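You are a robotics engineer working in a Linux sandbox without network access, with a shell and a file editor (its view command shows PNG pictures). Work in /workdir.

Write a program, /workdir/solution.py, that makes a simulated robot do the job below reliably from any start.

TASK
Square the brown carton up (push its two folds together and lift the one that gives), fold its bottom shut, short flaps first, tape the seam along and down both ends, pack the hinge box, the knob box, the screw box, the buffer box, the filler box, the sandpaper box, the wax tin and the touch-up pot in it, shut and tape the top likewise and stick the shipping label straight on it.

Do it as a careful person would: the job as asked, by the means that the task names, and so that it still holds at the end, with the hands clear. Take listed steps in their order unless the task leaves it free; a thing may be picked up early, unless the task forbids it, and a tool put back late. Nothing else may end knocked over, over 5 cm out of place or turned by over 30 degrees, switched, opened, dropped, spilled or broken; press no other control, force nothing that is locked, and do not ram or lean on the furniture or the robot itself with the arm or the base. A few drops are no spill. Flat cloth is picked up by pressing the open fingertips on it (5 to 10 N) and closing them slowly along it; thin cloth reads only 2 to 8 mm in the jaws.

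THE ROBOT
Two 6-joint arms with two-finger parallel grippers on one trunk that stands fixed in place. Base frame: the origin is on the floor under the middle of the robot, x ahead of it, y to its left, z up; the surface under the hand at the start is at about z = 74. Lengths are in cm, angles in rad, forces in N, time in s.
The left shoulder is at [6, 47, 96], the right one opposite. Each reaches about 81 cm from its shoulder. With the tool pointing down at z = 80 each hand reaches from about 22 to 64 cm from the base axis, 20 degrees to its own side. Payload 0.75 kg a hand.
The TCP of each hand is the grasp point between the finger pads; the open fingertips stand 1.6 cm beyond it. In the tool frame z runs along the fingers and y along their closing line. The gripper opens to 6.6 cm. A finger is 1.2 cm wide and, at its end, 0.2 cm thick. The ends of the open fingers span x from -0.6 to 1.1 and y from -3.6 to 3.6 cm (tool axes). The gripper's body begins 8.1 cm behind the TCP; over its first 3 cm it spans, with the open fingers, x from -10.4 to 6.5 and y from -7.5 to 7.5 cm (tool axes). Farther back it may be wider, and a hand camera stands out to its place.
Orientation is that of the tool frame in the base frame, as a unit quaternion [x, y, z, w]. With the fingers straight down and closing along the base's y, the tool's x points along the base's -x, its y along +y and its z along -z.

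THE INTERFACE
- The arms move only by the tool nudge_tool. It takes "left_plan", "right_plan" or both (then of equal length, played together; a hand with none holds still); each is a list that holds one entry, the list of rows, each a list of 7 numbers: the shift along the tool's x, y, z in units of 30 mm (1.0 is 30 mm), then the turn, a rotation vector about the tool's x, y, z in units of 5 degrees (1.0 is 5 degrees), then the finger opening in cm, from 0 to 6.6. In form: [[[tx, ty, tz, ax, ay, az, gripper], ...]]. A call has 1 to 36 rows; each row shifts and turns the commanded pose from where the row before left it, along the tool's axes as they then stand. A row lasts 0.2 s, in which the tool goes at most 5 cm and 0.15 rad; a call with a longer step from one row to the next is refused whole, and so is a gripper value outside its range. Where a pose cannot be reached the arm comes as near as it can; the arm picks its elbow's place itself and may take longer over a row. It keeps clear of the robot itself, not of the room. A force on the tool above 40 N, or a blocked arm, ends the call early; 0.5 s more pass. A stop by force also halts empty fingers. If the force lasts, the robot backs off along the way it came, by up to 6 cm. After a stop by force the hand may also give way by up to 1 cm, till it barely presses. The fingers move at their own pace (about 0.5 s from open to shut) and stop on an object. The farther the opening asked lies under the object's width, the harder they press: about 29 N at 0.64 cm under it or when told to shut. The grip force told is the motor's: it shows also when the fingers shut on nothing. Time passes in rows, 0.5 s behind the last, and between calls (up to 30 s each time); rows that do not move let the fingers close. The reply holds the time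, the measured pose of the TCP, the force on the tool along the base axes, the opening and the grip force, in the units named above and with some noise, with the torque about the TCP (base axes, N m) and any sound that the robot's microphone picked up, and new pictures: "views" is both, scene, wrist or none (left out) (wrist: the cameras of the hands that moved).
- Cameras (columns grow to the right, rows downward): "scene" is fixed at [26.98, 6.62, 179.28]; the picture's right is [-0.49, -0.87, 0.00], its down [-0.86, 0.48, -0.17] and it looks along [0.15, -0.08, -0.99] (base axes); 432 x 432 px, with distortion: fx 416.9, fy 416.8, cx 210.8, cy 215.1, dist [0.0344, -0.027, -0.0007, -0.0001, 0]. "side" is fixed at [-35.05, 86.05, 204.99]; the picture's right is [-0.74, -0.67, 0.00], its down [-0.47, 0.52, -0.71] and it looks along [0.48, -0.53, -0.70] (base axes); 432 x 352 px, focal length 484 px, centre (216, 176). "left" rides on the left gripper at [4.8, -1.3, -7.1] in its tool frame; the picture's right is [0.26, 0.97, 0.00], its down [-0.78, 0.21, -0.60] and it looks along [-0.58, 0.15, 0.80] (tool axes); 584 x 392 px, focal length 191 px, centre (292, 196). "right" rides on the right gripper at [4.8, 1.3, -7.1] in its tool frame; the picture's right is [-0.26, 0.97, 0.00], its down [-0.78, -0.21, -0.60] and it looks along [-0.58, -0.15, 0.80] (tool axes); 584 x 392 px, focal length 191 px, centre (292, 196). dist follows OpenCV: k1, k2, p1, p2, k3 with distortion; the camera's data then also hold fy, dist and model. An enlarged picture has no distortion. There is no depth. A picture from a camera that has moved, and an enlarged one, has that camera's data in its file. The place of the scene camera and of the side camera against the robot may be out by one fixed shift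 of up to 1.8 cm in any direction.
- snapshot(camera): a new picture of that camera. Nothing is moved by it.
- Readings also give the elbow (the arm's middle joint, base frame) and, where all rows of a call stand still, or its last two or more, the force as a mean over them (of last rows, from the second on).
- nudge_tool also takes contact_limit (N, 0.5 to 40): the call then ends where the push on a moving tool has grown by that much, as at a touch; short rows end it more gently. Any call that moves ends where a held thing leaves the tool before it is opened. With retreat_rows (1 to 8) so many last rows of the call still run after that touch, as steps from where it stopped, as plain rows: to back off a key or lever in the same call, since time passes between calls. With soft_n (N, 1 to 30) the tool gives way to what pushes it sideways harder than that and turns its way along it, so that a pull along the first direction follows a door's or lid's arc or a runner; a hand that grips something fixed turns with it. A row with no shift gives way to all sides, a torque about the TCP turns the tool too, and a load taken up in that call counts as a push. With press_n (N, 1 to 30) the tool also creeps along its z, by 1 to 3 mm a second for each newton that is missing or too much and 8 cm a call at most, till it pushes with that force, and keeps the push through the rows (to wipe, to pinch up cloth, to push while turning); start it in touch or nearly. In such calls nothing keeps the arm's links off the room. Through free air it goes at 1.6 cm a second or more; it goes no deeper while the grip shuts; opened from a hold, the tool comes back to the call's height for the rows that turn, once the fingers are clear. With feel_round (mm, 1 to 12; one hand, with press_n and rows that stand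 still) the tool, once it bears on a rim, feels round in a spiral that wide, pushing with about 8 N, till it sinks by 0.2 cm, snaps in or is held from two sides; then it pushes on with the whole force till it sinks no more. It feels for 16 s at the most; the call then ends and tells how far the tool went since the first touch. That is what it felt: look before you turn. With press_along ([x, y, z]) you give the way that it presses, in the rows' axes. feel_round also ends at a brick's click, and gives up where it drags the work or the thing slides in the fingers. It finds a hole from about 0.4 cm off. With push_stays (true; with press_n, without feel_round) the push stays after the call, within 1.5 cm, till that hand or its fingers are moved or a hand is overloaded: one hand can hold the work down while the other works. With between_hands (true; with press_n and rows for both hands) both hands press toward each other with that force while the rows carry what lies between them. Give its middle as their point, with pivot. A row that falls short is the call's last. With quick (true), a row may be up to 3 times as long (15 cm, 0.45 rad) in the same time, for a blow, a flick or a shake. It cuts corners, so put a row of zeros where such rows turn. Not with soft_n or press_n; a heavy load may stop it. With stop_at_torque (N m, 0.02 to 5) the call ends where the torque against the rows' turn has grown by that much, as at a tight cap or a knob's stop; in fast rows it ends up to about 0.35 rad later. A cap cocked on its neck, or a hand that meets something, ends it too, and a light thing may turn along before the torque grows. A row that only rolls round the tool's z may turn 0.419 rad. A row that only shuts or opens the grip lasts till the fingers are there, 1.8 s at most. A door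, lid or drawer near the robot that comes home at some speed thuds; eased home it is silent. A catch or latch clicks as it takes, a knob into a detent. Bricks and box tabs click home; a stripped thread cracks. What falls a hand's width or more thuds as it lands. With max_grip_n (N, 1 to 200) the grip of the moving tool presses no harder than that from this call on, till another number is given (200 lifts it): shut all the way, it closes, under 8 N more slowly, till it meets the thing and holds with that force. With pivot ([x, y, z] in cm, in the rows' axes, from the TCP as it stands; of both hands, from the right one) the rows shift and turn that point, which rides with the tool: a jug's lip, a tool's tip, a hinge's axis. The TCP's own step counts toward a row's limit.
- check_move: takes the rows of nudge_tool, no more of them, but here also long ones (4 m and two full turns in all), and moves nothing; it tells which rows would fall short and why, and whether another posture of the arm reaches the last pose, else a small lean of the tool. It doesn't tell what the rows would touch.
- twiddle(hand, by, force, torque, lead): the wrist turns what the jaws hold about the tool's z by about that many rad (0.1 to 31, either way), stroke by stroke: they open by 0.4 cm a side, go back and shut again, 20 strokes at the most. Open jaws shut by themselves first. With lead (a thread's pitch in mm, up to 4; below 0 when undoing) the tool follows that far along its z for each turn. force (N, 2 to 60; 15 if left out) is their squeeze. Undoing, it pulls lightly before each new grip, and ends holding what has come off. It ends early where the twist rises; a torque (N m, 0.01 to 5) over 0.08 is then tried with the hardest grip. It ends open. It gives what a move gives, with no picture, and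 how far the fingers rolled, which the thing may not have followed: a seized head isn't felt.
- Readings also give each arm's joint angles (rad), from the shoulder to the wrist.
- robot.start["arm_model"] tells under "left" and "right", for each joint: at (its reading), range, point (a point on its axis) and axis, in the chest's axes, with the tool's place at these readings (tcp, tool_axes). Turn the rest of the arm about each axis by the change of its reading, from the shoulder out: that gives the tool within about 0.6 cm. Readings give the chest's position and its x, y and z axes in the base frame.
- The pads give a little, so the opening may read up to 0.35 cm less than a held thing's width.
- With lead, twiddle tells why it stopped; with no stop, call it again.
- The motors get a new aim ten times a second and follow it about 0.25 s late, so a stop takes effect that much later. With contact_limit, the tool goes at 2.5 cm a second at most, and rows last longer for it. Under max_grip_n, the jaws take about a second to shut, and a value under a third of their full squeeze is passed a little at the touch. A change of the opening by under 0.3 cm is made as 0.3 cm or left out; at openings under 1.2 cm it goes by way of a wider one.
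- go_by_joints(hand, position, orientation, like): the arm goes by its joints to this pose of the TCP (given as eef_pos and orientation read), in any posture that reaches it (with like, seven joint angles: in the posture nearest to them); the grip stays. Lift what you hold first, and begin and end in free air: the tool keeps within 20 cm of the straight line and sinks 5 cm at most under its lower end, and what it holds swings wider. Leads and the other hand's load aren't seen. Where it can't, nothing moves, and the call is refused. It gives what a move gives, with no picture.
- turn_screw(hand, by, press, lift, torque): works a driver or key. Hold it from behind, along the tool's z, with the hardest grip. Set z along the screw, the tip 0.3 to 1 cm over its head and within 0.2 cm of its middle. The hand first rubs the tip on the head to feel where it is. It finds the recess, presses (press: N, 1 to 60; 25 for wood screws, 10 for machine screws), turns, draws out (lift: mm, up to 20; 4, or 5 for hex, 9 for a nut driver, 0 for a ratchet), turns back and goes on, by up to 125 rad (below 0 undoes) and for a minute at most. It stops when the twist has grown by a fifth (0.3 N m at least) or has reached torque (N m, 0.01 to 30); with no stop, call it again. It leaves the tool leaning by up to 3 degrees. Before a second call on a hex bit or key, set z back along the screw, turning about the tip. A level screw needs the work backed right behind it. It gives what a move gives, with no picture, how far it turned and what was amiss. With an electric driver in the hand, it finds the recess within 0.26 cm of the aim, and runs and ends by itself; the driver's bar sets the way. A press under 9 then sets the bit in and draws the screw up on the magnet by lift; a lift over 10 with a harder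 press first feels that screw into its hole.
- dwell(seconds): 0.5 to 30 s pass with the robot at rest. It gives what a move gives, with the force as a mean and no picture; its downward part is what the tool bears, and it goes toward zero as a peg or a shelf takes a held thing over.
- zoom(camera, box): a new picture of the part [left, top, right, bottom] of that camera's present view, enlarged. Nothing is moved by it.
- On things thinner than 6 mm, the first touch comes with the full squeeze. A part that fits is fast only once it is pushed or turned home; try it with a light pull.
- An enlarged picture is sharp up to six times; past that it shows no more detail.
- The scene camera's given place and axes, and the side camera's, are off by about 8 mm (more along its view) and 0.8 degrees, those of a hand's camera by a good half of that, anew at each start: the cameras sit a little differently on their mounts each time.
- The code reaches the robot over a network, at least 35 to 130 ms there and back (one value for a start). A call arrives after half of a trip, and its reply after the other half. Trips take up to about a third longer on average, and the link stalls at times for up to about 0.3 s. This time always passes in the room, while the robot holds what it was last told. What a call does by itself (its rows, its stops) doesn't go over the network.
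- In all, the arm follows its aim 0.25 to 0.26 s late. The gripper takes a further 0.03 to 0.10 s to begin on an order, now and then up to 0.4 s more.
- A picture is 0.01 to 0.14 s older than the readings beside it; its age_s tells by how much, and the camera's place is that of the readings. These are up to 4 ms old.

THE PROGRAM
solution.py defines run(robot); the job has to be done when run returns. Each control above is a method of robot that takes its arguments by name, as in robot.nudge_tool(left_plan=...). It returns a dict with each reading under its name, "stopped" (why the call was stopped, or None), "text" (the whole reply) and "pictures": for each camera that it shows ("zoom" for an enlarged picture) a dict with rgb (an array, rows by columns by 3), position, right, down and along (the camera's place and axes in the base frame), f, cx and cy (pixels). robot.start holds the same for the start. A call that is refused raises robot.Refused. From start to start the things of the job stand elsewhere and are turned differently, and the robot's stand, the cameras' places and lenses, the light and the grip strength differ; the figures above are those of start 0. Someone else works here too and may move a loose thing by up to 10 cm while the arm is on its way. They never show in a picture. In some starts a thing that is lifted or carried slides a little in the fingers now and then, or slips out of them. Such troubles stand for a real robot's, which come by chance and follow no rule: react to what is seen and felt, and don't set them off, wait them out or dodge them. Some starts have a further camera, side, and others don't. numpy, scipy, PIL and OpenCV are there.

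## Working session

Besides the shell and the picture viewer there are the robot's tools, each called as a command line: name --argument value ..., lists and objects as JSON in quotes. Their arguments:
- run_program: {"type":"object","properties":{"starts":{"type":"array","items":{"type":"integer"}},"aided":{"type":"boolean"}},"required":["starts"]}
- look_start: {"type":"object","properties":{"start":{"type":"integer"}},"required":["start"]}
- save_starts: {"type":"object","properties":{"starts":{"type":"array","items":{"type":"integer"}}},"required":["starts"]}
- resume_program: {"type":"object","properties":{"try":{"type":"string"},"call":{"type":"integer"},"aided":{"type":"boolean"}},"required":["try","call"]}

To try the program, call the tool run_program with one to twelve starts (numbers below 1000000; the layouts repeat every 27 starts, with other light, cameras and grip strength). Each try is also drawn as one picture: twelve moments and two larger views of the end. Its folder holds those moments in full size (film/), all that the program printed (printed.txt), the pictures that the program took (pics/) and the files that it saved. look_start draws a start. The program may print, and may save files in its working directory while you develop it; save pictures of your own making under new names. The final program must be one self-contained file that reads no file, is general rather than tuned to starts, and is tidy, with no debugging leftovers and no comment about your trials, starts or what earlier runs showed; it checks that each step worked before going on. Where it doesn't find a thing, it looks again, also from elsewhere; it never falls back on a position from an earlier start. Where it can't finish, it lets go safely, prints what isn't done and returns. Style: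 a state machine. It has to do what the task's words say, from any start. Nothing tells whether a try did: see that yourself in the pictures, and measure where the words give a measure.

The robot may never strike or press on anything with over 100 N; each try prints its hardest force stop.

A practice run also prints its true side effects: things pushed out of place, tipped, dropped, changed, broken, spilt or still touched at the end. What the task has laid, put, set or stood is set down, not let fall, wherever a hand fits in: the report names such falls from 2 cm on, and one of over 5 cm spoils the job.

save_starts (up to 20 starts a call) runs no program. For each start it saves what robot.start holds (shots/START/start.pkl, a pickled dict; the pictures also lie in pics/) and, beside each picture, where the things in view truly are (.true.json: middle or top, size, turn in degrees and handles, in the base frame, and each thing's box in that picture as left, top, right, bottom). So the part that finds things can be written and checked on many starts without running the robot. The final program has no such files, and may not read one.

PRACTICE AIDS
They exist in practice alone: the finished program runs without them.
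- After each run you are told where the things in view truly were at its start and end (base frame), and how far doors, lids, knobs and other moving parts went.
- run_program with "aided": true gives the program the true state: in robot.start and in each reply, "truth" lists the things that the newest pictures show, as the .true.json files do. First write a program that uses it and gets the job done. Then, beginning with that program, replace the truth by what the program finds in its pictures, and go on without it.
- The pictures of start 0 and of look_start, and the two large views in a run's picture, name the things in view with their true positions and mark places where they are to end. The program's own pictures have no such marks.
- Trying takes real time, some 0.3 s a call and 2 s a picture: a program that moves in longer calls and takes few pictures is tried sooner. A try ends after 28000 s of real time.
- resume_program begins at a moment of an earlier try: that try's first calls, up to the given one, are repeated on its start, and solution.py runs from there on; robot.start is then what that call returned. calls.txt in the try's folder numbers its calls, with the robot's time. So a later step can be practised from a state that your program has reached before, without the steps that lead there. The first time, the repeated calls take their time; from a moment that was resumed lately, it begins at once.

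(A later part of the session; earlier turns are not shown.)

```bash
cd /workdir && sed -n 1,520p src/e_job.py
```

```text
# ---------------------------------------------------------------- hands and eyes

FOUND = 0.35


class Worker:
    """Knows what stands where, looks again when needed, and moves the arms clear of it all."""

    def __init__(self, robot):
        self.robot, self.motion = robot, Motion(robot)
        self.arms = self.motion.arms
        self.blank, self.gun, self.label, self.items = Blank(), Gun(), Label(), make_items()
        self.on_bench = [self.blank, self.gun, self.label, *self.items.values()]
        self.fixed, self.packed = [STAND, MAST], {}
        self.carton = self.clutter = None

    def obstacles(self, *without):
        things = [thing for thing in (*self.on_bench, self.carton) if thing is not None and thing not in without]
        blocks = self.fixed + [block for thing in things for block in thing.blocks()]
        if self.carton not in without:
            blocks += [Block.around(name, self.carton.foot @ pose, self.items[name].shapes[0] * vec(0.6, 0.4, 0.7))
                       for name, pose in self.packed.items()]
        return blocks

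    def go(self, **options):
        stopped = self.motion.move(**options)
        if stopped:
            raise Trouble(stopped)

    def push(self, speed=1.0, **options):
        self.go(speed=speed, free=False, **options)

    def jaws(self, **openings):
        if self.motion.jaws(rows=4, **openings):
            self.motion.jaws(rows=3, **openings)

    def travel(self, hand, pose, grip=None, posture=0):
        """Goes to the pose by a free way; tries again if the wrist does not come over into that posture."""
        arm, other = self.arms[hand], self.arms[LEFT if hand == RIGHT else RIGHT]
        arm.grip = arm.grip if grip is None else grip
        for _ in range(3):
            path = route(arm, postures(hand, pose)[0][posture], self.obstacles() + arm_blocks(other) + [BENCH_TOP])
            stopped = self.motion.trace({hand: path}, free=arm.load is None)
            if stopped and "out of reach" not in stopped:
                raise Trouble(stopped)
            if not stopped and np.abs(arm.joints - arm.aim).max() < 45:
                break
            arm.aim = arm.joints.copy()
        else:
            raise NoWay(f"the {hand} hand does not get there")
        if arm.load is None:
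            self.motion.settle(hand, within=1.5, tries=1)

    def park(self, *hands):
        for hand in hands:
            if self.arms[hand].goal.gap(PARKED[hand])[0] > 1:
                self.travel(hand, PARKED[hand], OPEN)

    def draw_back(self, hand):
        """Takes the hand out of a tight place by the freest short way."""
        arm, obstacles = self.arms[hand], self.obstacles() + [BENCH_TOP]

        def room(pose):
            q = inverse(hand, pose, arm.q)
            return clearance(arm_points(hand, q, arm.grip, arm.load), obstacles) + min(slack(q), (q[2] - 45) / 4, 0)

        for _ in range(3):
            here = arm.pose
            if room(here) < 2.5:
                ways = [here.ahead(-back) + up * EZ + inward * unit(shoulder(hand) - here.p)
                        for back, up, inward in ((0, 6, 0), (3, 4, 0), (5, 1, 0), (0, 5, 2.5))]
                self.motion.move(**{hand: max(ways, key=lambda pose: room(pose) + room(here.toward(pose, 0.5)))}, speed=1.5, free=False)

    def snap(self, hand):
        return View(self.arms[hand], self.robot.snapshot(camera=hand)["pictures"][hand])

    def see(self, *hands):
        """New views of these hands' cameras; follows up loose things that have left their places."""
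        views = [self.snap(hand) for hand in hands]
        for thing in self.on_bench:
            middle = thing.pose @ (thing.mark + patch(-1, 1, -1, 1))
            if any((view.colour_at(middle) == BENCH).mean() > 0.7 for view in views):
                self.search(thing, views, thing.pose.p)
        return views

    def look_at(self, hand, target, eyes):
        other = self.arms[LEFT if hand == RIGHT else RIGHT]
        merit, pose = vantage(self.arms[hand], target, eyes, self.obstacles() + arm_blocks(other) + [BENCH_TOP])
        if merit < 0:
            return []
        try:
            self.travel(hand, pose, OPEN)
        except NoWay:
            return []
        return self.see(hand)

    def search(self, thing, views, near=None):
        others = [other for other in self.on_bench if other.pose and other not in (thing, self.blank) and thing is not self.blank]
        pose, match = find_thing(views, thing, others, near)
        if match > FOUND:
            thing.pose = pose
        return match > FOUND

    def follow(self, thing, views):
        """Measures the thing anew in these views; tells whether they show it near its place."""
        pose, match = refit(views, thing)
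        if match > FOUND + 0.1 and pose.gap(thing.pose)[0] < 2.5:
            thing.pose = pose
            return True
        return self.search(thing, views, thing.pose.p)

    def locate(self, thing, views=()):
        """Finds the thing: in these views, else from above its last place, else all over the bench."""
        views = list(views)
        if views and self.follow(thing, views):
            return
        free = [hand for hand in SIDE if self.arms[hand].load is None]
        target = thing.pose @ thing.mark
        for hand in sorted(free, key=lambda hand: np.linalg.norm(shoulder(hand) - target)):
            views += self.look_at(hand, target, eyes_above(hand, target, 32))
            self.park(hand)
            if self.follow(thing, views):
                return
        for hand, x, y in product(free, (35, 55), (35, 10, -15)):
            target = vec(x, -y * SIDE[hand], TABLE)
            views += self.look_at(hand, target, eyes_above(hand, target, 34))
            if y == -15:
                self.park(hand)
        if not self.search(thing, views):
            raise Trouble(f"the {thing.name} is nowhere to be seen")

    def view_carton(self, hands, leans):
        target = self.carton.points().mean(axis=0)
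        views = []
        for hand, lean in product(hands, leans):
            home = heading(shoulder(hand) - target)
            views += self.look_at(hand, target, [target + rz(home + aside) @ ry(lean) @ EZ * distance
                                                 for aside in (-25, 0, 25) for distance in (34, 38)])
        return views

    def measure_carton(self, *guesses, hands=tuple(SIDE), loose=(12, 12, 12, 12)):
        """Looks at the carton, which should be about like one of the guesses."""
        self.carton = guesses[0]
        views = self.view_carton(hands, (28, 52))
        found, match = fit_carton(views, guesses, loose)
        if match < 0.68:
            views += self.view_carton(hands, (40, 65))
            found, match = fit_carton(views, [near for guess in guesses for near in guess.around()], loose)
        if match < 0.58:
            raise Trouble("the carton does not look as it should")
        self.carton = found
        return views

    def holds(self, hand, least, most):
        return least < self.arms[hand].opening < most

    def bears_down(self, hand, cm=0.55):
        """Whether something holds the hand so far over its goal."""
        return (self.arms[hand].pose.p - self.arms[hand].goal.p)[2] > cm


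class Taping:
    """Leads the gun's roller over the carton and presses the tape on centimetre by centimetre. It leaves the roll
    audibly, a length of 2 cm at a time, and only where the roller presses on the seam."""

    def __init__(self, worker):
        self.worker, self.top, self.heard, self.arm = worker, worker.carton.top, worker.motion.heard, worker.arms[RIGHT]
        self.seat, self.hanging, self.skew = np.zeros(4), GUN_HANGING, 0
        self.aside, self.deeper, self.trim = 0.0, 0.0, 0.4 * EZ
        self.lengths, self.silent, self.misses, self.broken, self.down = 0, 2, 0, False, 0.0
        self.heard.clear()

    def tool(self, point, lean):
        return gun_at(self.top, point + self.aside * EX + self.trim, lean, self.skew) @ self.hanging

    def lead(self, *way, speed=1.4):
        """Moves the roller through steps of point and lean."""
        self.worker.push(right=[self.tool(vec(*point), lean) for point, lean in way], speed=speed, spin=5)

    def watch(self):
        """Follows the gun as it swings in the fingers; tells whether the camera shows it there."""
        seat, match = fit_held_gun(self.worker.snap(RIGHT), self.seat)
        if match > 0.4:
            self.seat, self.hanging = seat, self.hanging.toward(held_gun(*seat[:3]).inv(), 0.8)
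            self.arm.load = self.hanging.inv() @ GUN
        return match > 0.4

    def roller(self, gun):
        """Where the roller is in the carton's top frame, given the gun in the tool's frame."""
        return self.top.inv() @ self.arm.pose @ gun @ ROLLER

    def correct(self, point, share):
        """Trims the commands by this share of what the roller is off the point."""
        self.trim = np.clip(self.trim + share * (point + self.aside * EX - self.roller(self.hanging.inv())), -2.2, 2.2)

    def press(self, stretch, cm):
        """Presses the roller on so far along the stretch; tells whether a length came off the roll."""
        part = cm / np.linalg.norm(stretch.last - stretch.first)
        point = stretch.first + (stretch.last - stretch.first) * part
        lean = np.interp(part, np.linspace(0, 1, len(stretch.leans)), stretch.leans)
        eased, pressed = point + 0.3 * stretch.normal, point - stretch.normal * stretch.depth * (1 + self.deeper)
        for _ in range(3):
            self.lead((eased, lean), (eased, lean), (pressed, lean), speed=1.5)
            if not cm or self.firm_up(stretch) < 0.45 or self.heard["rip"]:
                break
        self.correct(point, 0.5 * (stretch.normal == 0))
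        self.watch()
        if self.heard["snap"]:
            self.broken |= self.lengths > 1 and self.down < 1.3
            self.lengths *= self.lengths > 1
        if self.heard["rip"] and stretch is FAR_END:
            self.down = max(self.down, self.depth())
        self.lengths += bool(self.heard["rip"])
        self.silent = 0 if self.heard["rip"] else self.silent + 1
        self.heard.clear()
        return self.silent == 0

    def firm_up(self, stretch):
        """Trims the commands so that the roller presses as hard as it should; returns what give the hand lacked."""
        if stretch.give is None:
            return 0
        lack = stretch.give + 0.8 * self.deeper - (self.arm.pose.p - self.arm.goal.p) @ self.top.R @ stretch.normal
        self.trim = np.clip(self.trim - 0.7 * np.clip(lack, -0.5, 1) * stretch.normal, -1.6, 2.2)
        return lack

    def seek(self, stretch, cm):
        """Presses harder and to both sides till the tape sticks."""
        aside, deeper = self.aside, self.deeper
        for shift, more in stretch.retries:
            self.aside, self.deeper = aside + shift, max(deeper, more)
            if self.press(stretch, cm):
                self.misses = 0
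                return True
        self.aside, self.deeper, self.silent, self.misses = aside, deeper, 0, self.misses + 1
        if self.misses > 2 and stretch is not FAR_END:
            raise Trouble("the tape does not stick")
        return False

    def depth(self):
        """How far under the carton's top the roller is."""
        return -self.roller(held_gun(*self.seat))[2]

    def lay(self, stretch, halfway=None):
        """Tapes the stretch, going back where a length is overdue; returns how many lengths it has laid there."""
        length, cm, before = round(np.linalg.norm(stretch.last - stretch.first)), 0, self.lengths
        self.aside, self.deeper = self.aside / 2, 0
        self.lead((stretch.first + 1.2 * stretch.normal, stretch.leans[0]))
        self.correct(stretch.first + 1.2 * stretch.normal, 0.7)
        while cm <= length:
            if halfway and cm > 9:
                halfway = halfway()
            if not self.press(stretch, cm) and self.silent > 2:
                back = max(cm - 1, 0)
                cm = back if self.seek(stretch, back) else cm
            if stretch is FAR_END and cm and (self.down > 3.2 or self.depth() > 4.7):
                break
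            cm += 1
        else:
            if self.lengths < stretch.lengths and self.silent:
                self.seek(stretch, length + 0.4)
        return self.lengths - before

    def climb(self):
        """Lifts the roller over the near edge, and higher if the edge holds it back."""
        for rise in (0, 3):
            self.lead(((0, -14.8 - rise / 2, rise - 0.5), -18), ((0, -14.5 - rise / 3, rise + 3.3), -10),
                      (SEAM.first + (1.2 + rise) * EZ, SEAM.leans[0]))
            if self.arm.torque @ self.top.R[:, 0] > -0.3:
                return

    def tear_off(self):
        """Tips the blade onto the tape till it parts."""
        for lean in (50, 43, 36, 29, 22):
            self.lead(((0.5, 12.4, -2.8), lean), speed=0.8)
            if self.heard["snap"]:
                return


# ---------------------------------------------------------------- the job

STEPS = ("squaring the carton", "shutting the bottom", "taping the bottom", "turning the carton over",
         "packing", "shutting the top", "taping the top", "labelling")


class Job(Worker):
    """The state machine: each state is a method that does one step, checks it and names the next state."""

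    def __init__(self, robot):
        super().__init__(robot)
        self.work = self.packing = self.gun_home = self.taken = self.label_style = None
        self.filled, self.moved, self.lost, self.passes, self.balked = set(), set(), [], Counter(), Counter()
        self.undone = list(STEPS)

    def step(self, name):
        return name.format("top" if self.carton.stance == UPRIGHT else "bottom")

    def tick(self, name):
        self.undone = [step for step in self.undone if step != self.step(name)]

    def untick(self, name):
        self.undone = [step for step in STEPS if step in self.undone or step == self.step(name)]

    def survey(self):
        """Calibrates the arms by their cameras and finds everything on the bench."""
        views = []
        for rise, aside in ((0, 0), (4, 10), (8, -10)):
            for poses in SURVEY:
                goals = {hand: postures(hand, Pose(pose.p + rise * EZ, rz(aside * SIDE[hand]) @ pose.R))[0][0]
                         for hand, pose in zip(SIDE, poses)}
                self.motion.swing(**goals, views="wrist")
                views += [View(arm, self.motion.reply["pictures"][hand]) for hand, arm in self.arms.items()]
            calibration = Calibration(views)
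            missing = [thing.name for thing in self.on_bench if not self.search(thing, views)]
            if calibration.agreeing > 300 and not missing:
                calibration.lower(np.median([seeming_rise(views, item) for item in self.items.values()]))
                missing = [thing.name for thing in self.on_bench if not self.follow(thing, views)]
                if not missing:
                    break
        else:
            raise Trouble("the cameras do not show " + (", ".join(missing) or "enough"))
        self.clutter = Clutter(views, self.on_bench)
        self.fixed.append(self.clutter)
        self.choose_workplace()
        return "clear"

    def choose_workplace(self):
        """The carton is taped and packed where both arms reach best, as far as the bench's edge allows."""
        edge = 35 - self.clutter.margin(np.array([(35, -6, TABLE)]))[0]
        ahead = np.clip(edge - 23.5, 0, 3)
        self.work, self.packing = on_table(35.3 + ahead, -9, 56), on_table(33 + ahead / 6, -5 + ahead / 3, 8)
        self.gun_home = self.gun.pose

    def clear(self):
        """Sets aside the goods that are in the way and slides the flat carton to where there is room to square it."""
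        busy = needed_room(self.work, self.packing)
        goods = [item for item in self.items.values() if clearance(busy, item.blocks()) > 0.9]
        plan = plan_squaring(self.blank.pose, 0, self.obstacles(self.blank, *self.items.values()), goods, True)[1]
        self.make_room(plan.room())
        if plan.blank.gap(self.blank.pose)[0] < 1.5:
            return "open_up"
        hand, (first, last) = plan_sliding(self.blank.pose, plan.blank, self.obstacles(self.blank))
        self.park(LEFT if hand == RIGHT else RIGHT)
        self.travel(hand, first + 7 * EZ, 5)
        self.push(**{hand: [first + 2.5 * EZ, first, last, last + 3 * EZ]})
        self.blank.pose = plan.blank
        self.go(**{hand: last + 16 * EZ})
        self.locate(self.blank, self.see(hand))
        return "clear"

    def make_room(self, *more):
        busy = np.vstack([needed_room(self.work, self.packing), *more])
        for _ in range(10):
            blocking = [item for item in self.items.values() if item in self.on_bench and clearance(busy, item.blocks()) < 0.9]
            if not blocking:
                return
            self.set_aside(blocking, *more)

    def set_aside(self, items, *busy):
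        """Moves the one of these items that is best to take to a free place."""
        busy = np.vstack([needed_room(self.work, self.packing), *busy, self.gun_home @ patch(-22, 12, -12, 9),
                          self.label.pose @ patch(-20, 0, -7, 7)])
        if self.blank in self.on_bench:
            busy = np.vstack([busy, self.blank.pose @ patch(-16, 16, FOLD_C - 8, FOLD_A + 4)])
        plans = [(plan_setting_aside(item, busy, self.clutter, self.obstacles(item)), item) for item in items]
        (_, pick, place), item = max(plans, key=lambda plan: plan[0][0])
        if pick is None:
            self.drag(items)
        elif self.pick(item, *pick):
            self.put_down(item, pick.hand, place @ item_grip(item, pick.pitch), place)
            return item

    def drag(self, items):
        """Draws one of these items, which no hand can take where they stand, into the open."""
        plans = [(*plan_dragging(item, self.obstacles(item)), item) for item in items]
        merit, hand, way, item = max(plans, key=lambda plan: plan[0])
        if merit < 0:
            raise Trouble(f"the {item.name} is out of reach")
        planned = item.pose
        if self.hover(item, hand, way[0], 1.4):
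            before = item.pose
            above, first, last = (pose + (before.p - planned.p) for pose in way)
            self.push(**{hand: [first, last]}, speed=0.8)
            item.pose += last.p - first.p
            self.push(**{hand: above + (last.p - first.p)}, speed=2)
            self.locate(item, self.see(hand))
            if item.pose.gap(before)[0] < 1:
                raise Trouble(f"the {item.name} does not slide")

    def hover(self, item, hand, pose, grip):
        """Brings the hand over the item and measures it from there; tells whether it still stands as it did."""
        planned = item.pose
        self.park(LEFT if hand == RIGHT else RIGHT)
        self.travel(hand, pose, grip)
        self.motion.settle(hand)
        self.locate(item, self.see(hand))
        if item.round:
            item.pose = Pose(item.pose.p, planned.R)
        cm, degrees = item.pose.gap(planned)
        if cm > 1.5 or degrees > 10:
            return False
        if self.arms[hand].goal.gap(pose)[0] > 1:
            self.travel(hand, pose, grip)
            self.motion.settle(hand)
        return True

    def pick(self, item, hand, pitch, yaw, lean):
        """Takes the item up; tells False if it is not where the plan had it."""
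        arm, grip, planned = self.arms[hand], item_grip(item, pitch, yaw, lean), item.pose
        if not self.hover(item, hand, planned @ grip + HOVER * EZ, wide_for(item, 2.2 + abs(wrap(yaw, 90)) / 20 * (not item.round))):
            return False
        grasp = item.pose @ grip
        self.go(**{hand: [grasp + 4.5 * EZ, grasp]}, speed=1.3)
        self.motion.settle(hand, tries=1)
        self.jaws(**{hand: 0})
        if not self.holds(hand, item.width - 0.9, max(item.width, item.length if item.length < 6 else 0) + 0.6):
            raise Trouble(f"the fingers missed the {item.name}")
        self.on_bench.remove(item)
        self.taken = item, hand, grasp
        arm.load = item_grip(item, pitch).inv() @ item.shapes[0]
        self.push(**{hand: grasp + HOVER * EZ}, speed=1.5)
        return True

    def lower(self, hand, release):
        """Goes down to the release, or till the load stands, as it may have slid in the fingers."""
        self.push(**{hand: release + 3 * EZ}, speed=1.5)
        self.motion.move(**{hand: release}, speed=0.5, free=False, contact_limit=22)

    def let_go(self, item, hand, spare):
        if not self.holds(hand, item.width - 1.2, OPEN):
            raise Trouble(f"the {item.name} slipped out")
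        self.arms[hand].load = self.taken = None
        self.jaws(**{hand: wide_for(item, spare)})

    def put_down(self, item, hand, release, place):
        self.travel(hand, release + HOVER * EZ)
        self.motion.settle(hand)
        self.lower(hand, release + 0.1 * EZ)
        self.let_go(item, hand, 2.2)
        item.pose = place
        self.on_bench.append(item)
        self.push(**{hand: release + HOVER * EZ}, speed=2)
        self.locate(item, self.see(hand))

    def meet_folds(self, plan):
        self.travel(RIGHT, plan.lead_way()[0], 0)
        self.travel(LEFT, plan.stop_way()[0], 0)
        self.motion.settle(LEFT, RIGHT)

    def feel_bench(self, poses):
        """Lowers the fingertips at these poses till the bench holds them back; returns their heights."""
        self.push(**{hand: pose + 2 * EZ for hand, pose in poses.items()}, speed=1.5)
        sinking = dict(poses)
        for depth in (0.1, 0.4, 0.7):
            self.push(**{hand: pose + -depth * EZ for hand, pose in sinking.items()}, speed=0.5)
            sinking = {hand: pose for hand, pose in sinking.items()
                       if self.arms[hand].force[2] + 30 * (self.arms[hand].pose.p - self.arms[hand].goal.p)[2] < 24}
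            if not sinking:
                break
        return {hand: self.arms[hand].tip[2] for hand in poses}

    def open_up(self):
        """Pushes the flat carton's two folds together and lifts the right one, which gives."""
        planned = self.blank.pose
        plan = plan_squaring(planned, 0, self.obstacles(self.blank))[1]
        self.meet_folds(plan)
        self.locate(self.blank, self.see(LEFT, RIGHT))
        if max(self.blank.pose.gap(planned)[0] - 1.5, self.blank.pose.gap(planned)[1] - 4) > 0:
            return "clear"
        plan.blank = self.blank.pose
        beside = {LEFT: plan.stop_way()[1], RIGHT: plan.lead_way()[1]}
        bench = self.feel_bench(beside)
        for lower, higher in ((0, 0), (0, 0.12), (0.1, -0.1), (-0.1, 0.05), (0.15, 0.2)):
            if self.gives(plan, {LEFT: bench[LEFT] + plan.CREASES[LEFT] - lower, RIGHT: bench[RIGHT] + plan.CREASES[RIGHT] + higher}):
                self.on_bench.remove(self.blank)
                return self.bend(plan, 30)
        self.push(**{hand: pose + 7 * EZ for hand, pose in beside.items()}, speed=2)
        raise Trouble("the flat carton does not give")

    def gives(self, plan, heights):
        """Squeezes the folds with the fingertips at these heights and lifts; lets go again unless the folds come closer."""
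        left, right = self.arms.values()
        plan.heights = {hand: height - TABLE for hand, height in heights.items()}
        for out in (1.3, 0.9, 0.6, 0.3, 0):
            self.push(left=plan.stop(0, out), right=plan.lead(0, out))
            for hand, arm in self.arms.items():
                plan.heights[hand] += 0.7 * (heights[hand] - arm.tip[2]) * (out < 1)
        plan.squeeze = force = 0
        while force < 19 and plan.squeeze < 1.8:
            plan.squeeze = min(plan.squeeze + np.clip((22 - force) / 22, 0.2, 0.7), 2)
            self.push(left=plan.stop(0), right=plan.lead(0), speed=0.5)
            force = self.squeeze()
        flat, angles = np.linalg.norm(left.tip - right.tip), np.r_[1:9, 9:31:3]
        if flat > FOLD_A - FOLD_C - 1.2 and force > 8:
            self.push(left=list(map(plan.stop, angles)), right=list(map(plan.lead, angles)), speed=1.5)
            if np.linalg.norm(left.tip - right.tip) < flat - 0.8:
                return True
            self.push(left=list(map(plan.stop, angles[::-2])), right=list(map(plan.lead, angles[::-2])), speed=2)
        self.push(left=plan.stop(0, 1.6), right=plan.lead(0, 1.6))
        return False

    def square(self):
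        """Pushes the folds of a carton that gapes already further together."""
        angle = 87 - self.carton.shear
        blank = self.carton.foot @ Pose((0, 2 * WIDE * sind(self.carton.shear), 0))
        plan = plan_squaring(blank, angle, self.obstacles(self.carton, *self.items.values()), self.items.values())[1]
        self.make_room(plan.room())
        self.meet_folds(plan)
        plan.heights[LEFT] += self.feel_bench({LEFT: plan.stop_way()[1]})[LEFT] - TABLE
        self.push(left=plan.stop(angle, 1.3), right=plan.lead_way()[1], speed=1.5)
        self.push(left=plan.stop(angle), right=plan.lead(angle), speed=0.6)
        return self.bend(plan, angle)

    def bend(self, plan, angle):
        """Leads the fold so far past square that the carton stays square. Once the left hand has made way, only
        the right one's push from above keeps the carton from sliding; without that push the fold is let down again."""
        left, right = self.arms.values()
        angles = np.linspace(angle, plan.STOPPED, 18)
        self.carton = plan.carton(85, plan.LAST)
```

```bash
cd /workdir && sed -n 521,962p src/e_job.py
```

```text
        self.push(left=list(map(plan.stop, angles)), right=list(map(plan.lead, angles)), speed=1.5)
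        while plan.start and plan.lower < 1.5 and not self.bears_down(RIGHT):
            plan.lower += 0.5
            self.push(right=plan.lead(plan.STOPPED))
        if not self.bears_down(RIGHT):
            plan.reached, self.carton = plan.STOPPED, plan.carton(35, plan.LAST)
            self.push(right=[*map(plan.lead, np.linspace(plan.STOPPED, 35, 10)), plan.lead(28, 2)], speed=2)
            self.push(left=left.goal + plan.blank.R @ vec(0, 3, 9), right=right.goal.ahead(-9), speed=2)
            return "assess"
        self.push(left=[left.goal + plan.blank.R @ way for way in (vec(0, 1, 2), vec(0, 4, 9))], speed=2)
        self.park(LEFT)
        self.push(right=list(map(plan.lead, np.linspace(plan.STOPPED, plan.LAST, 14))), speed=1.5)
        self.robot.dwell(seconds=7)
        plan.reached = plan.LAST
        self.push(right=[*map(plan.lead, np.linspace(plan.LAST, 84, 12)), plan.lead(84).ahead(-7)], speed=1.5)
        return "assess"

    def likely_cartons(self):
        """How the carton may lie or stand, given what is done."""
        last = self.carton
        if "taping the bottom" in self.undone and last.stance == LYING:
            return [last.sheared(shear) for shear in (last.shear, 10, 45, 80)]
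        if "turning the carton over" in self.undone and "taping the bottom" not in self.undone:
            return [last, Carton(BOTTOM_UP, *last.values[:3], 0, 90, 90, 90, 90), Carton(UPRIGHT, *last.values[:3])]
        standing = [last, *(last.folded(short, short, long, long) for short, long in ((0, 0), (88, 0), (88, 50), (88, 88)))]
        if "shutting the bottom" in self.undone:
            return standing + [Carton(LYING, *last.values[:2], yaw) for yaw in (0, 45)]
        return standing

    def assess(self):
        """Looks how the carton lies or stands and picks the step that comes next."""
        self.measure_carton(*self.likely_cartons())
        carton, angle = self.carton, 90 - self.carton.shear
        if carton.stance == LYING:
            if angle > 76:
                self.tick("squaring the carton")
                return "stand"
            if angle > 13:
                return "square"
            self.blank.pose, self.carton = carton.foot @ Pose((0, 2 * WIDE * cosd(angle), 0)), None
            self.on_bench.append(self.blank)
            return "clear"
        if carton.stance == BOTTOM_UP and "taping the bottom" not in self.undone:
            return "turn_over"
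        if carton.stance == UPRIGHT:
            self.tick("turning the carton over")
            if "packing" in self.undone:
                return "pack"
            if "taping the top" not in self.undone:
                return "take_label" if self.label_style is None else "press_label"
        return self.next_fold()

    def next_fold(self):
        flaps, (cm, degrees) = self.carton.flaps, self.carton.foot.gap(self.work @ Pose(R=rz(-2.5)))
        if max(flaps[2:]) < 25 and (min(flaps[:2]) < 45 or cm > 2.5 or degrees > 5):
            return "fold_short"
        if min(flaps[2:]) < 33:
            return "fold_long"
        self.tick("shutting the {}")
        return "fetch_gun"

    def stand(self):
        """Stands the carton bottom up."""
        self.make_room()
        self.park(RIGHT)
        plan = plan_standing(self.carton, self.work, self.obstacles(self.carton))[1]
        near, grasp = plan.approach()
        self.travel(LEFT, near, 4)
        self.motion.settle(LEFT)
        self.go(left=grasp, speed=1.5)
        self.jaws(left=0)
        self.carton = plan.goal
        carry = plan.carry()
        self.push(left=carry[0], speed=1.5)
        self.push(left=carry[1:], speed=2, spin=5)
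        self.push(left=[plan.goal.top @ plan.held, plan.goal.top @ plan.pinch + -0.2 * EZ])
        self.jaws(left=3)
        self.push(left=self.arms[LEFT].goal.ahead(-6), speed=2)
        self.measure_carton(Carton(BOTTOM_UP, *plan.goal.values[:3], plan.carton.shear))
        return self.next_fold()

    def fold_short(self):
        """Folds both short flaps far in and, holding by them, moves the carton to where it is taped."""
        carton = self.carton
        for hand in SIDE:
            self.travel(hand, short_pusher(carton, hand, -3, 15), 6.4)
        self.go(**{hand: short_pusher(carton, hand, -2.5, 6) for hand in SIDE})
        self.push(**{hand: [short_pusher(carton, hand, *step, squared=ramp(k, 0, 6) * (hand == RIGHT))
                            for k, step in enumerate(SHORT_ARC)] for hand in SIDE})
        for arm in self.arms.values():
            arm.grip = 4.5
        self.push(**{hand: short_pusher(carton, hand, 2.6, -4.3, 4.5, hand == RIGHT) for hand in SIDE})
        self.jaws(left=0, right=0)
        stance, first = carton.stance, carton.top
        self.carton = goal = Carton(stance, *self.work.p[:2], heading(self.work.R[:, 0]), 0, 85, 85, 0, 0)
        lift = 0.8 * EZ * (stance == BOTTOM_UP)
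        tops = [first.toward(goal.top, part) + lift * (part < 1) for part in np.linspace(0.1, 1, 10)]
        self.push(**{hand: [top @ first.inv() @ arm.goal for top in tops] for hand, arm in self.arms.items()}, spin=3)
        self.robot.dwell(seconds=15 if stance == UPRIGHT else 4)
        self.jaws(left=5, right=5)
        self.push(**{hand: [arm.goal + 4 * EZ, arm.goal + goal.top.R @ vec(0, -3 * SIDE[hand], 15)]
                     for hand, arm in self.arms.items()}, speed=2)
        self.measure_carton(goal, goal.folded(20, 85, 0, 0), goal.folded(85, 20, 0, 0))
        return self.next_fold()

    def fold_long(self):
        """Creases both long flaps over the short ones."""
        top = self.carton.top
        first = dict(zip((RIGHT, LEFT), np.clip(self.carton.flaps[2:], -15, 40)))
        for hand in SIDE:
            self.travel(hand, long_pusher(top, hand, first[hand], 3, shift=(0, -9 * SIDE[hand], 5)), 6.4)
        self.go(**{hand: long_pusher(top, hand, first[hand], 1.5) for hand in SIDE})
        self.push(**{hand: [long_pusher(top, hand, angle) for angle in np.linspace(first[hand], 95, 8)] for hand in SIDE}, speed=1.2)
        self.robot.dwell(seconds=10)
        self.push(**{hand: [*(long_pusher(top, hand, angle) for angle in (75, 60, 45)),
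                            long_pusher(top, hand, 40, 1, shift=(0, -7 * SIDE[hand], 5))] for hand in SIDE}, speed=2)
        self.measure_carton(self.carton.folded(88, 88, 50, 50), loose=(0, 0, 12, 12))
        return self.next_fold()

    def fetch_gun(self):
        """Takes the tape gun by its handle, lightly at first, so that it swings till it hangs against the hand."""
        arm, planned = self.arms[RIGHT], self.gun.pose
        grip = plan_gun_grip(planned, self.gun_home, self.obstacles(self.gun))
        self.travel(RIGHT, planned @ grip + 13 * EZ, 5)
        self.locate(self.gun, self.see(RIGHT))
        if max(self.gun.pose.gap(planned)[0] - 2, self.gun.pose.gap(planned)[1] - 8) > 0:
            return "fetch_gun"
        grasp = self.gun.pose @ grip
        self.travel(RIGHT, grasp + 6 * EZ, 5)
        self.motion.settle(RIGHT)
        self.go(right=grasp, speed=1.2)
        self.motion.jaws(rows=7, right=0, max_grip_n=14)
        if not self.holds(RIGHT, 1.6, 3):
            raise Trouble("the fingers missed the tape gun")
        self.on_bench.remove(self.gun)
        self.taken = self.gun, RIGHT, self.gun_home @ grip
        arm.load = GUN_HANGING.inv() @ GUN
        self.push(right=[grasp + self.gun.pose.R @ vec(-4, 0, up) for up in (12, 18)], speed=1.2)
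        self.motion.jaws(rows=4, right=0, max_grip_n=200)
        return "tape"

    def tape(self):
        """Rolls the tape up one end wall, along the seam and down the other, and tears it off on the blade."""
        top, left, gun = self.carton.top, self.arms[LEFT], Taping(self)
        self.travel(RIGHT, gun.tool(vec(0, -9, 9), 5))
        if not gun.watch() or abs(gun.seat[2]) > 11:
            return "return_gun"
        self.travel(LEFT, seam_holder(top, 10), OPEN)
        self.push(left=seam_holder(top, -1.8))
        self.travel(RIGHT, gun.tool(vec(0, -16.5, 0), -20))
        near = gun.lay(NEAR_END)
        gun.climb()

        def make_way():
            self.go(left=[left.goal + 5 * EZ, left.goal + top.R @ vec(3.5, 2, 7), long_pusher(top, LEFT, 90, 3, 3)])
            self.push(left=long_pusher(top, LEFT, 90, -2.8, 3))

        gun.lay(SEAM, make_way)
        gun.skew = plan_skew(top, gun.hanging)
        gun.lead(((0.2, 11.5, 2.8), 22), ((0.4, 14.8, 2.5), 50))
        gun.lay(FAR_END)
        self.passes[self.carton.stance] += 1
        if near and gun.down > 1.3 and not gun.broken and gun.lengths >= FAR_END.lengths - self.passes[self.carton.stance]:
            self.tick("taping the {}")
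        self.carton = self.carton.folded(90, 90, 90, 90)
        gun.tear_off()
        gun.lead(((0, 16, -3.5), 25), ((0, 16, 4), 20))
        self.push(left=[left.goal + 5 * EZ, left.goal + vec(-3, 16, 14)], right=[gun.tool(vec(0, 8, 6), 10)], speed=3)
        return "return_gun"

    def return_gun(self):
        """Lays the gun back; it turns level again as it comes down."""
        self.park(LEFT)
        grasp = self.taken[2]
        self.travel(RIGHT, grasp + 17 * EZ)
        self.push(right=[grasp + 11.5 * EZ, grasp])
        self.arms[RIGHT].load = self.taken = None
        self.jaws(right=5)
        self.gun.pose = self.gun_home
        self.on_bench.append(self.gun)
        self.push(right=grasp + 13 * EZ, speed=2.5)
        self.locate(self.gun, self.see(RIGHT))
        return "check_seam"

    def check_seam(self):
        self.measure_carton(self.carton.folded(90, 90, 88, 88), self.carton.folded(90, 90, 50, 50), loose=(0, 0, 12, 12))
        if min(self.carton.flaps[2:]) < 62:
            self.untick("taping the {}")
        if self.step("taping the {}") in self.undone:
            return self.next_fold()
        self.carton = self.carton.folded(90, 90, 90, 90)
        return "turn_over" if self.carton.stance == BOTTOM_UP else "take_label"

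    def turn_over(self):
        """Squeezes the carton between both hands, turns it upright and sets it down for packing."""
        self.make_room()
        left, right = self.arms.values()
        bottom, goal, middle, out = self.carton.top @ Pose(R=ry(180)), self.packing, Pose((0, 0, 6.5)), -0.9

        def carry(*steps, **options):
            nonlocal out
            way = [squeezers(pose, out, *style) for pose, *style in steps]
            self.push(**{hand: [poses[hand] for poses in way] for hand in SIDE}, **options)
            strain = np.linalg.norm(left.tip - right.tip) - np.linalg.norm(left.goal.ahead(TIP).p - right.goal.ahead(TIP).p)
            out += np.clip((self.squeeze() - 18) / 60 + (strain - 2.1) / 4, -0.4, 0.4)

        for hand, pose in squeezers(bottom, 4, 1).items():
            self.travel(hand, pose + 8 * EZ, 5)
        self.go(**squeezers(bottom, 1.8, 1))
        self.motion.settle(LEFT, RIGHT)
        for _ in range(2):
            carry((bottom, 1), speed=0.8)
        lifted = bottom @ middle + 1.8 * EZ
        swung = Pose((*goal.p[:2], lifted.p[2]), goal.R @ ry(180))
        high = Pose((*goal.p[:2], TABLE + 20), swung.R)
        carry((lifted @ middle.inv(), 1))
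        for parts in np.linspace(0.1, 1, 10).reshape(2, -1):
            carry(*[(lifted.toward(swung, part) @ middle.inv(), 1 - part) for part in parts], speed=1.5, spin=5)
        carry((high @ middle.inv(),), speed=1.5)
        self.carton = Carton(UPRIGHT, *goal.p[:2], heading(goal.R[:, 0]))
        for angles in np.arange(10, 181, 10).reshape(2, -1):
            carry(*[(high @ Pose(R=ry(angle)) @ middle.inv(),) for angle in angles], speed=3)
        carry((goal + 6.5 * EZ,), speed=1.5)
        for parts in np.linspace(1 / 6, 1, 6).reshape(2, -1):
            carry(*[(goal + (6.5 - 4.5 * part) * EZ, 0, part) for part in parts], speed=1.5, spin=4)
        sag = (left.pose.p - left.goal.p + right.pose.p - right.goal.p) / 2
        carry((goal + (0.3 * EZ - sag), 0, 1), speed=0.8)
        self.push(**squeezers(goal, 1.8, 0, 1), speed=0.8)
        self.go(**squeezers(goal + 12 * EZ, 7, 0, 1))
        self.measure_carton(self.carton)
        self.tick("turning the carton over")
        return "pack"

    def squeeze(self):
        left, right = self.arms.values()
        return (left.force - right.force) @ unit(left.tip - right.tip) / 2

    def vacancies(self):
        """The free slots, hardest to reach first, each with the items that it can take now and their places."""
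        free = [slot for slot in SLOTS if slot not in self.filled]
        spare_ends = sum(slot.end != 0 for slot in free) - sum(name not in self.packed for name in LONG_FLATS)
        for slot in [slot for slot in free if not slot.base] or free:
            for item in (self.items[name] for name in slot.names if name not in self.packed):
                if slot.base:
                    x, y, _ = self.packed[slot.base].p - slot.x * EX
                    place = 0.95 * slot.x + np.clip(x, -1.5, 1.5), np.clip(y, -1.2, 1.2), FLOOR + self.items[slot.base].height
                    yield slot, item, place
                elif item.name not in SHORT_FLATS or spare_ends:
                    yield slot, item, (slot.x, slot.end * (11.1 - item.length / 2), FLOOR)

    def pack(self):
        """Packs the next item that can be taken and stowed well, or makes one easier to take."""
        if len(self.packed) == len(self.items):
            self.tick("packing")
            self.measure_carton(self.carton)
            return "fold_short"
        plans, picks = [], {}
        for slot, item, place in self.vacancies():
            obstacles = self.obstacles(item)
            picks[item] = picks[item] if item in picks else pick_options(item, obstacles)
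            merit, pick, style = plan_packing(item, picks[item], self.carton.foot, place, obstacles)
            plans.append((merit - 2 * self.balked[item.name, slot], pick, style, item, slot, place))
            if plans[-1][0] > 2.5:
                break
        merit, pick, style, item, slot, place = max(plans, key=lambda plan: plan[0])
        fresh = set(picks) - self.moved
        if merit < 0.5 and fresh or pick is None:
            self.moved.add(self.set_aside(fresh or picks))
        elif self.pick(item, *pick):
            self.balked[item.name, slot] += 1
            self.stow(item, pick, place, style)
            self.filled.add(slot)
            self.check_stowed(item, pick.hand)
        return "pack"

    def stow(self, item, pick, place, style):
        hand, foot = pick.hand, self.carton.foot
        over, inside, release = way_into(foot, hand, place, in_slot(foot, item, place, *style) @ item_grip(item, pick.pitch))
        self.travel(hand, over)
        self.push(**{hand: inside}, speed=2)
        if self.arms[hand].pose.gap(self.arms[hand].goal)[0] > 1.6:
            self.push(**{hand: over}, speed=2)
            raise Trouble(f"the {item.name} does not go in")
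        self.motion.settle(hand)
        self.lower(hand, release + 0.3 * EZ)
        self.let_go(item, hand, 1.2)
        item.pose = foot @ Pose(place, rz(90))
        self.packed[item.name] = foot.inv() @ item.pose
        self.push(**{hand: [inside, over]}, speed=2)

    def check_stowed(self, item, hand):
        """Looks where the item has come to stand; if that is far from its place, the carton may have shifted."""
        pose, match = refit(self.see(hand), item)
        if match < FOUND or pose.gap(item.pose)[0] > 1.8:
            self.measure_carton(self.carton)
        if match > FOUND:
            self.packed[item.name] = self.carton.foot.inv() @ pose

    def take_label(self):
        """Pinches the label's free end and lifts it off the feeder."""
        self.park(LEFT)
        target = self.label.pose @ self.label.mark
        self.locate(self.label, self.look_at(RIGHT, target, eyes_above(RIGHT, target, 20)))
        feeder = self.label.blocks()[:1]
        swing, pitch, facing = plan_label(self.label.pose, self.carton.top, self.obstacles(self.label, self.carton) + feeder,
                                          self.carton.blocks())[1]
        sheet = self.label.pose + FEEDER_HIGH * EZ
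        pinch, back = label_tool(sheet, swing, pitch), sheet.R @ rz(swing) @ -EX
        self.travel(RIGHT, pinch + 3.5 * back + 6 * EZ, 2.5, 1)
        self.go(right=pinch + 3.5 * back, speed=2)
        self.motion.settle(RIGHT)
        self.go(right=pinch, speed=1)
        self.jaws(right=0)
        self.push(right=pinch + 1.5 * EZ, speed=0.6)
        self.push(right=[pinch + back + 5 * EZ, pinch + 4 * back + 12 * EZ], speed=1.2)
        self.on_bench.remove(self.label)
        self.fixed += feeder
        self.label_style = swing, facing
        return "lay_label"

    def lay_label(self):
        """Lowers the label's drooping far end onto the top and lays the rest after it. The left hand holds it
        down while the right fingers, to which it sticks, are drawn off."""
        swing, facing = self.label_style

        def tool(*step):
            return label_tool(label_place(self.carton.top, facing), swing, *step)

        self.arms[RIGHT].load = label_tool(Pose(), swing, 0).inv() @ patch(-LABEL_LONG, LABEL_LONG, -LABEL_WIDE, LABEL_WIDE)
        self.travel(RIGHT, tool(*LABEL_OVER), posture=1)
        self.arms[RIGHT].load = None
        self.motion.settle(RIGHT)
        self.see(RIGHT)
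        self.push(right=[tool(*step) for step in LABEL_WAY[:2]], speed=1.2)
        self.push(right=[tool(*step) for step in LABEL_WAY[2:]], speed=0.6, spin=3)
        merit, pin = plan_pinning(label_place(self.carton.top, facing), self.obstacles(self.carton) + arm_blocks(self.arms[RIGHT]))
        if merit > 0:
            self.travel(LEFT, pin + 5 * EZ, 0)
            self.push(left=pin + -1.2 * EZ)
        self.arms[RIGHT].grip = 1.4
        self.motion.move(right=[tool(25, 1.1)] * 3, free=False)
        self.push(right=tool(*LABEL_OFF[0]), speed=0.5)
        self.push(right=[tool(*step) for step in LABEL_OFF[1:]], speed=1.5)
        if merit > 0:
            self.push(left=pin + 7 * EZ, speed=2)
        return "press_label"

    def press_label(self):
        """Presses the label down from end to end and looks that it lies straight."""
        top = self.carton.top
        sheet = self.find_laid_label()
        self.park(LEFT)
        dabs = [sheet @ tip_at((x, 0, 0), axes(-EZ, sheet.R.T @ top.R @ -EX)) for x in (4, 0, -4)]
        self.travel(RIGHT, dabs[0] + 5 * EZ, 2.6)
        for dab in dabs:
            self.go(right=dab + 1.5 * EZ, speed=2)
            self.push(right=[dab + -1.1 * EZ] * 3, speed=0.8)
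            self.push(right=dab + 1.5 * EZ)
        self.go(right=dabs[-1] + 8 * EZ)
        if abs(wrap(heading((top.inv() @ self.find_laid_label()).R[:, 1]), 90)) > 10:
            raise Trouble("the label lies askew")
        self.tick("labelling")
        return "finish"

    def find_laid_label(self):
        laid, target = Label(), self.carton.top @ vec(3, 0, 0)
        laid.pose = label_place(self.carton.top, 1) + -FEEDER_HIGH * EZ
        pose, match = refit(self.look_at(LEFT, target, eyes_above(LEFT, target, 26)), laid)
        if match < FOUND:
            self.on_bench.append(self.label)
            self.label_style = None
            raise Trouble("the label is not on the carton")
        return pose + FEEDER_HIGH * EZ

    def finish(self):
        self.park(RIGHT, LEFT)
        return "done"

    def holder(self):
        """The hand that holds something, if any; notes a thing that has slipped out as lost."""
        if self.taken:
            thing, hand, _ = self.taken
            if self.holds(hand, 1.2, OPEN):
                return hand
            thing.pose = on_table(*self.arms[hand].tip[:2], thing.yaw)
            self.arms[hand].load = self.taken = None
            self.on_bench.append(thing)
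            self.lost.append(thing)
        return None

    def unhand(self):
        """Lays back what a hand still holds and takes both hands clear."""
        holder = self.holder()
        free = [hand for hand in SIDE if hand != holder]
        self.jaws(**{hand: np.clip(round(self.arms[hand].opening + 1.2, 1), 3, OPEN) for hand in free}, max_grip_n=200)
        for hand in SIDE:
            self.draw_back(hand)
        self.park(*free)
        if self.holder():
            thing, holder, grasp = self.taken
            if thing is self.gun:
                self.return_gun()
            else:
                self.put_down(thing, holder, grasp, thing.pose)
        self.park(*SIDE)

    def recover(self):
        """After trouble: frees the hands and finds out anew where things are."""
        if self.clutter is None:
            return "survey"
        self.unhand()
        while self.lost:
            self.locate(self.lost[0])
            self.lost.pop(0)
        if self.carton is not None:
            return "assess"
        self.locate(self.blank)
        return "clear"

    def give_up(self):
        """Lets go safely."""
        if self.clutter is not None:
            self.unhand()
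        return "done"


MOST_VISITS = {"survey": 2, "clear": 12, "pack": 40, "assess": 16, "recover": 14, "fold_short": 8, "give_up": 3}


def run(robot):
    job, state, visits = Job(robot), "survey", Counter()
    while state != "done":
        visits[state] += 1
        if visits[state] > MOST_VISITS.get(state, 6):
            state = "done" if state == "give_up" else "give_up"
            continue
        try:
            state = getattr(job, state)()
        except (Trouble, robot.Refused) as trouble:
            print(f"{state}: {trouble}")
            state = state if state == "give_up" else "recover"
    print("Not done: " + ", ".join(job.undone) if job.undone else "The carton is packed, sealed and labelled.")
```

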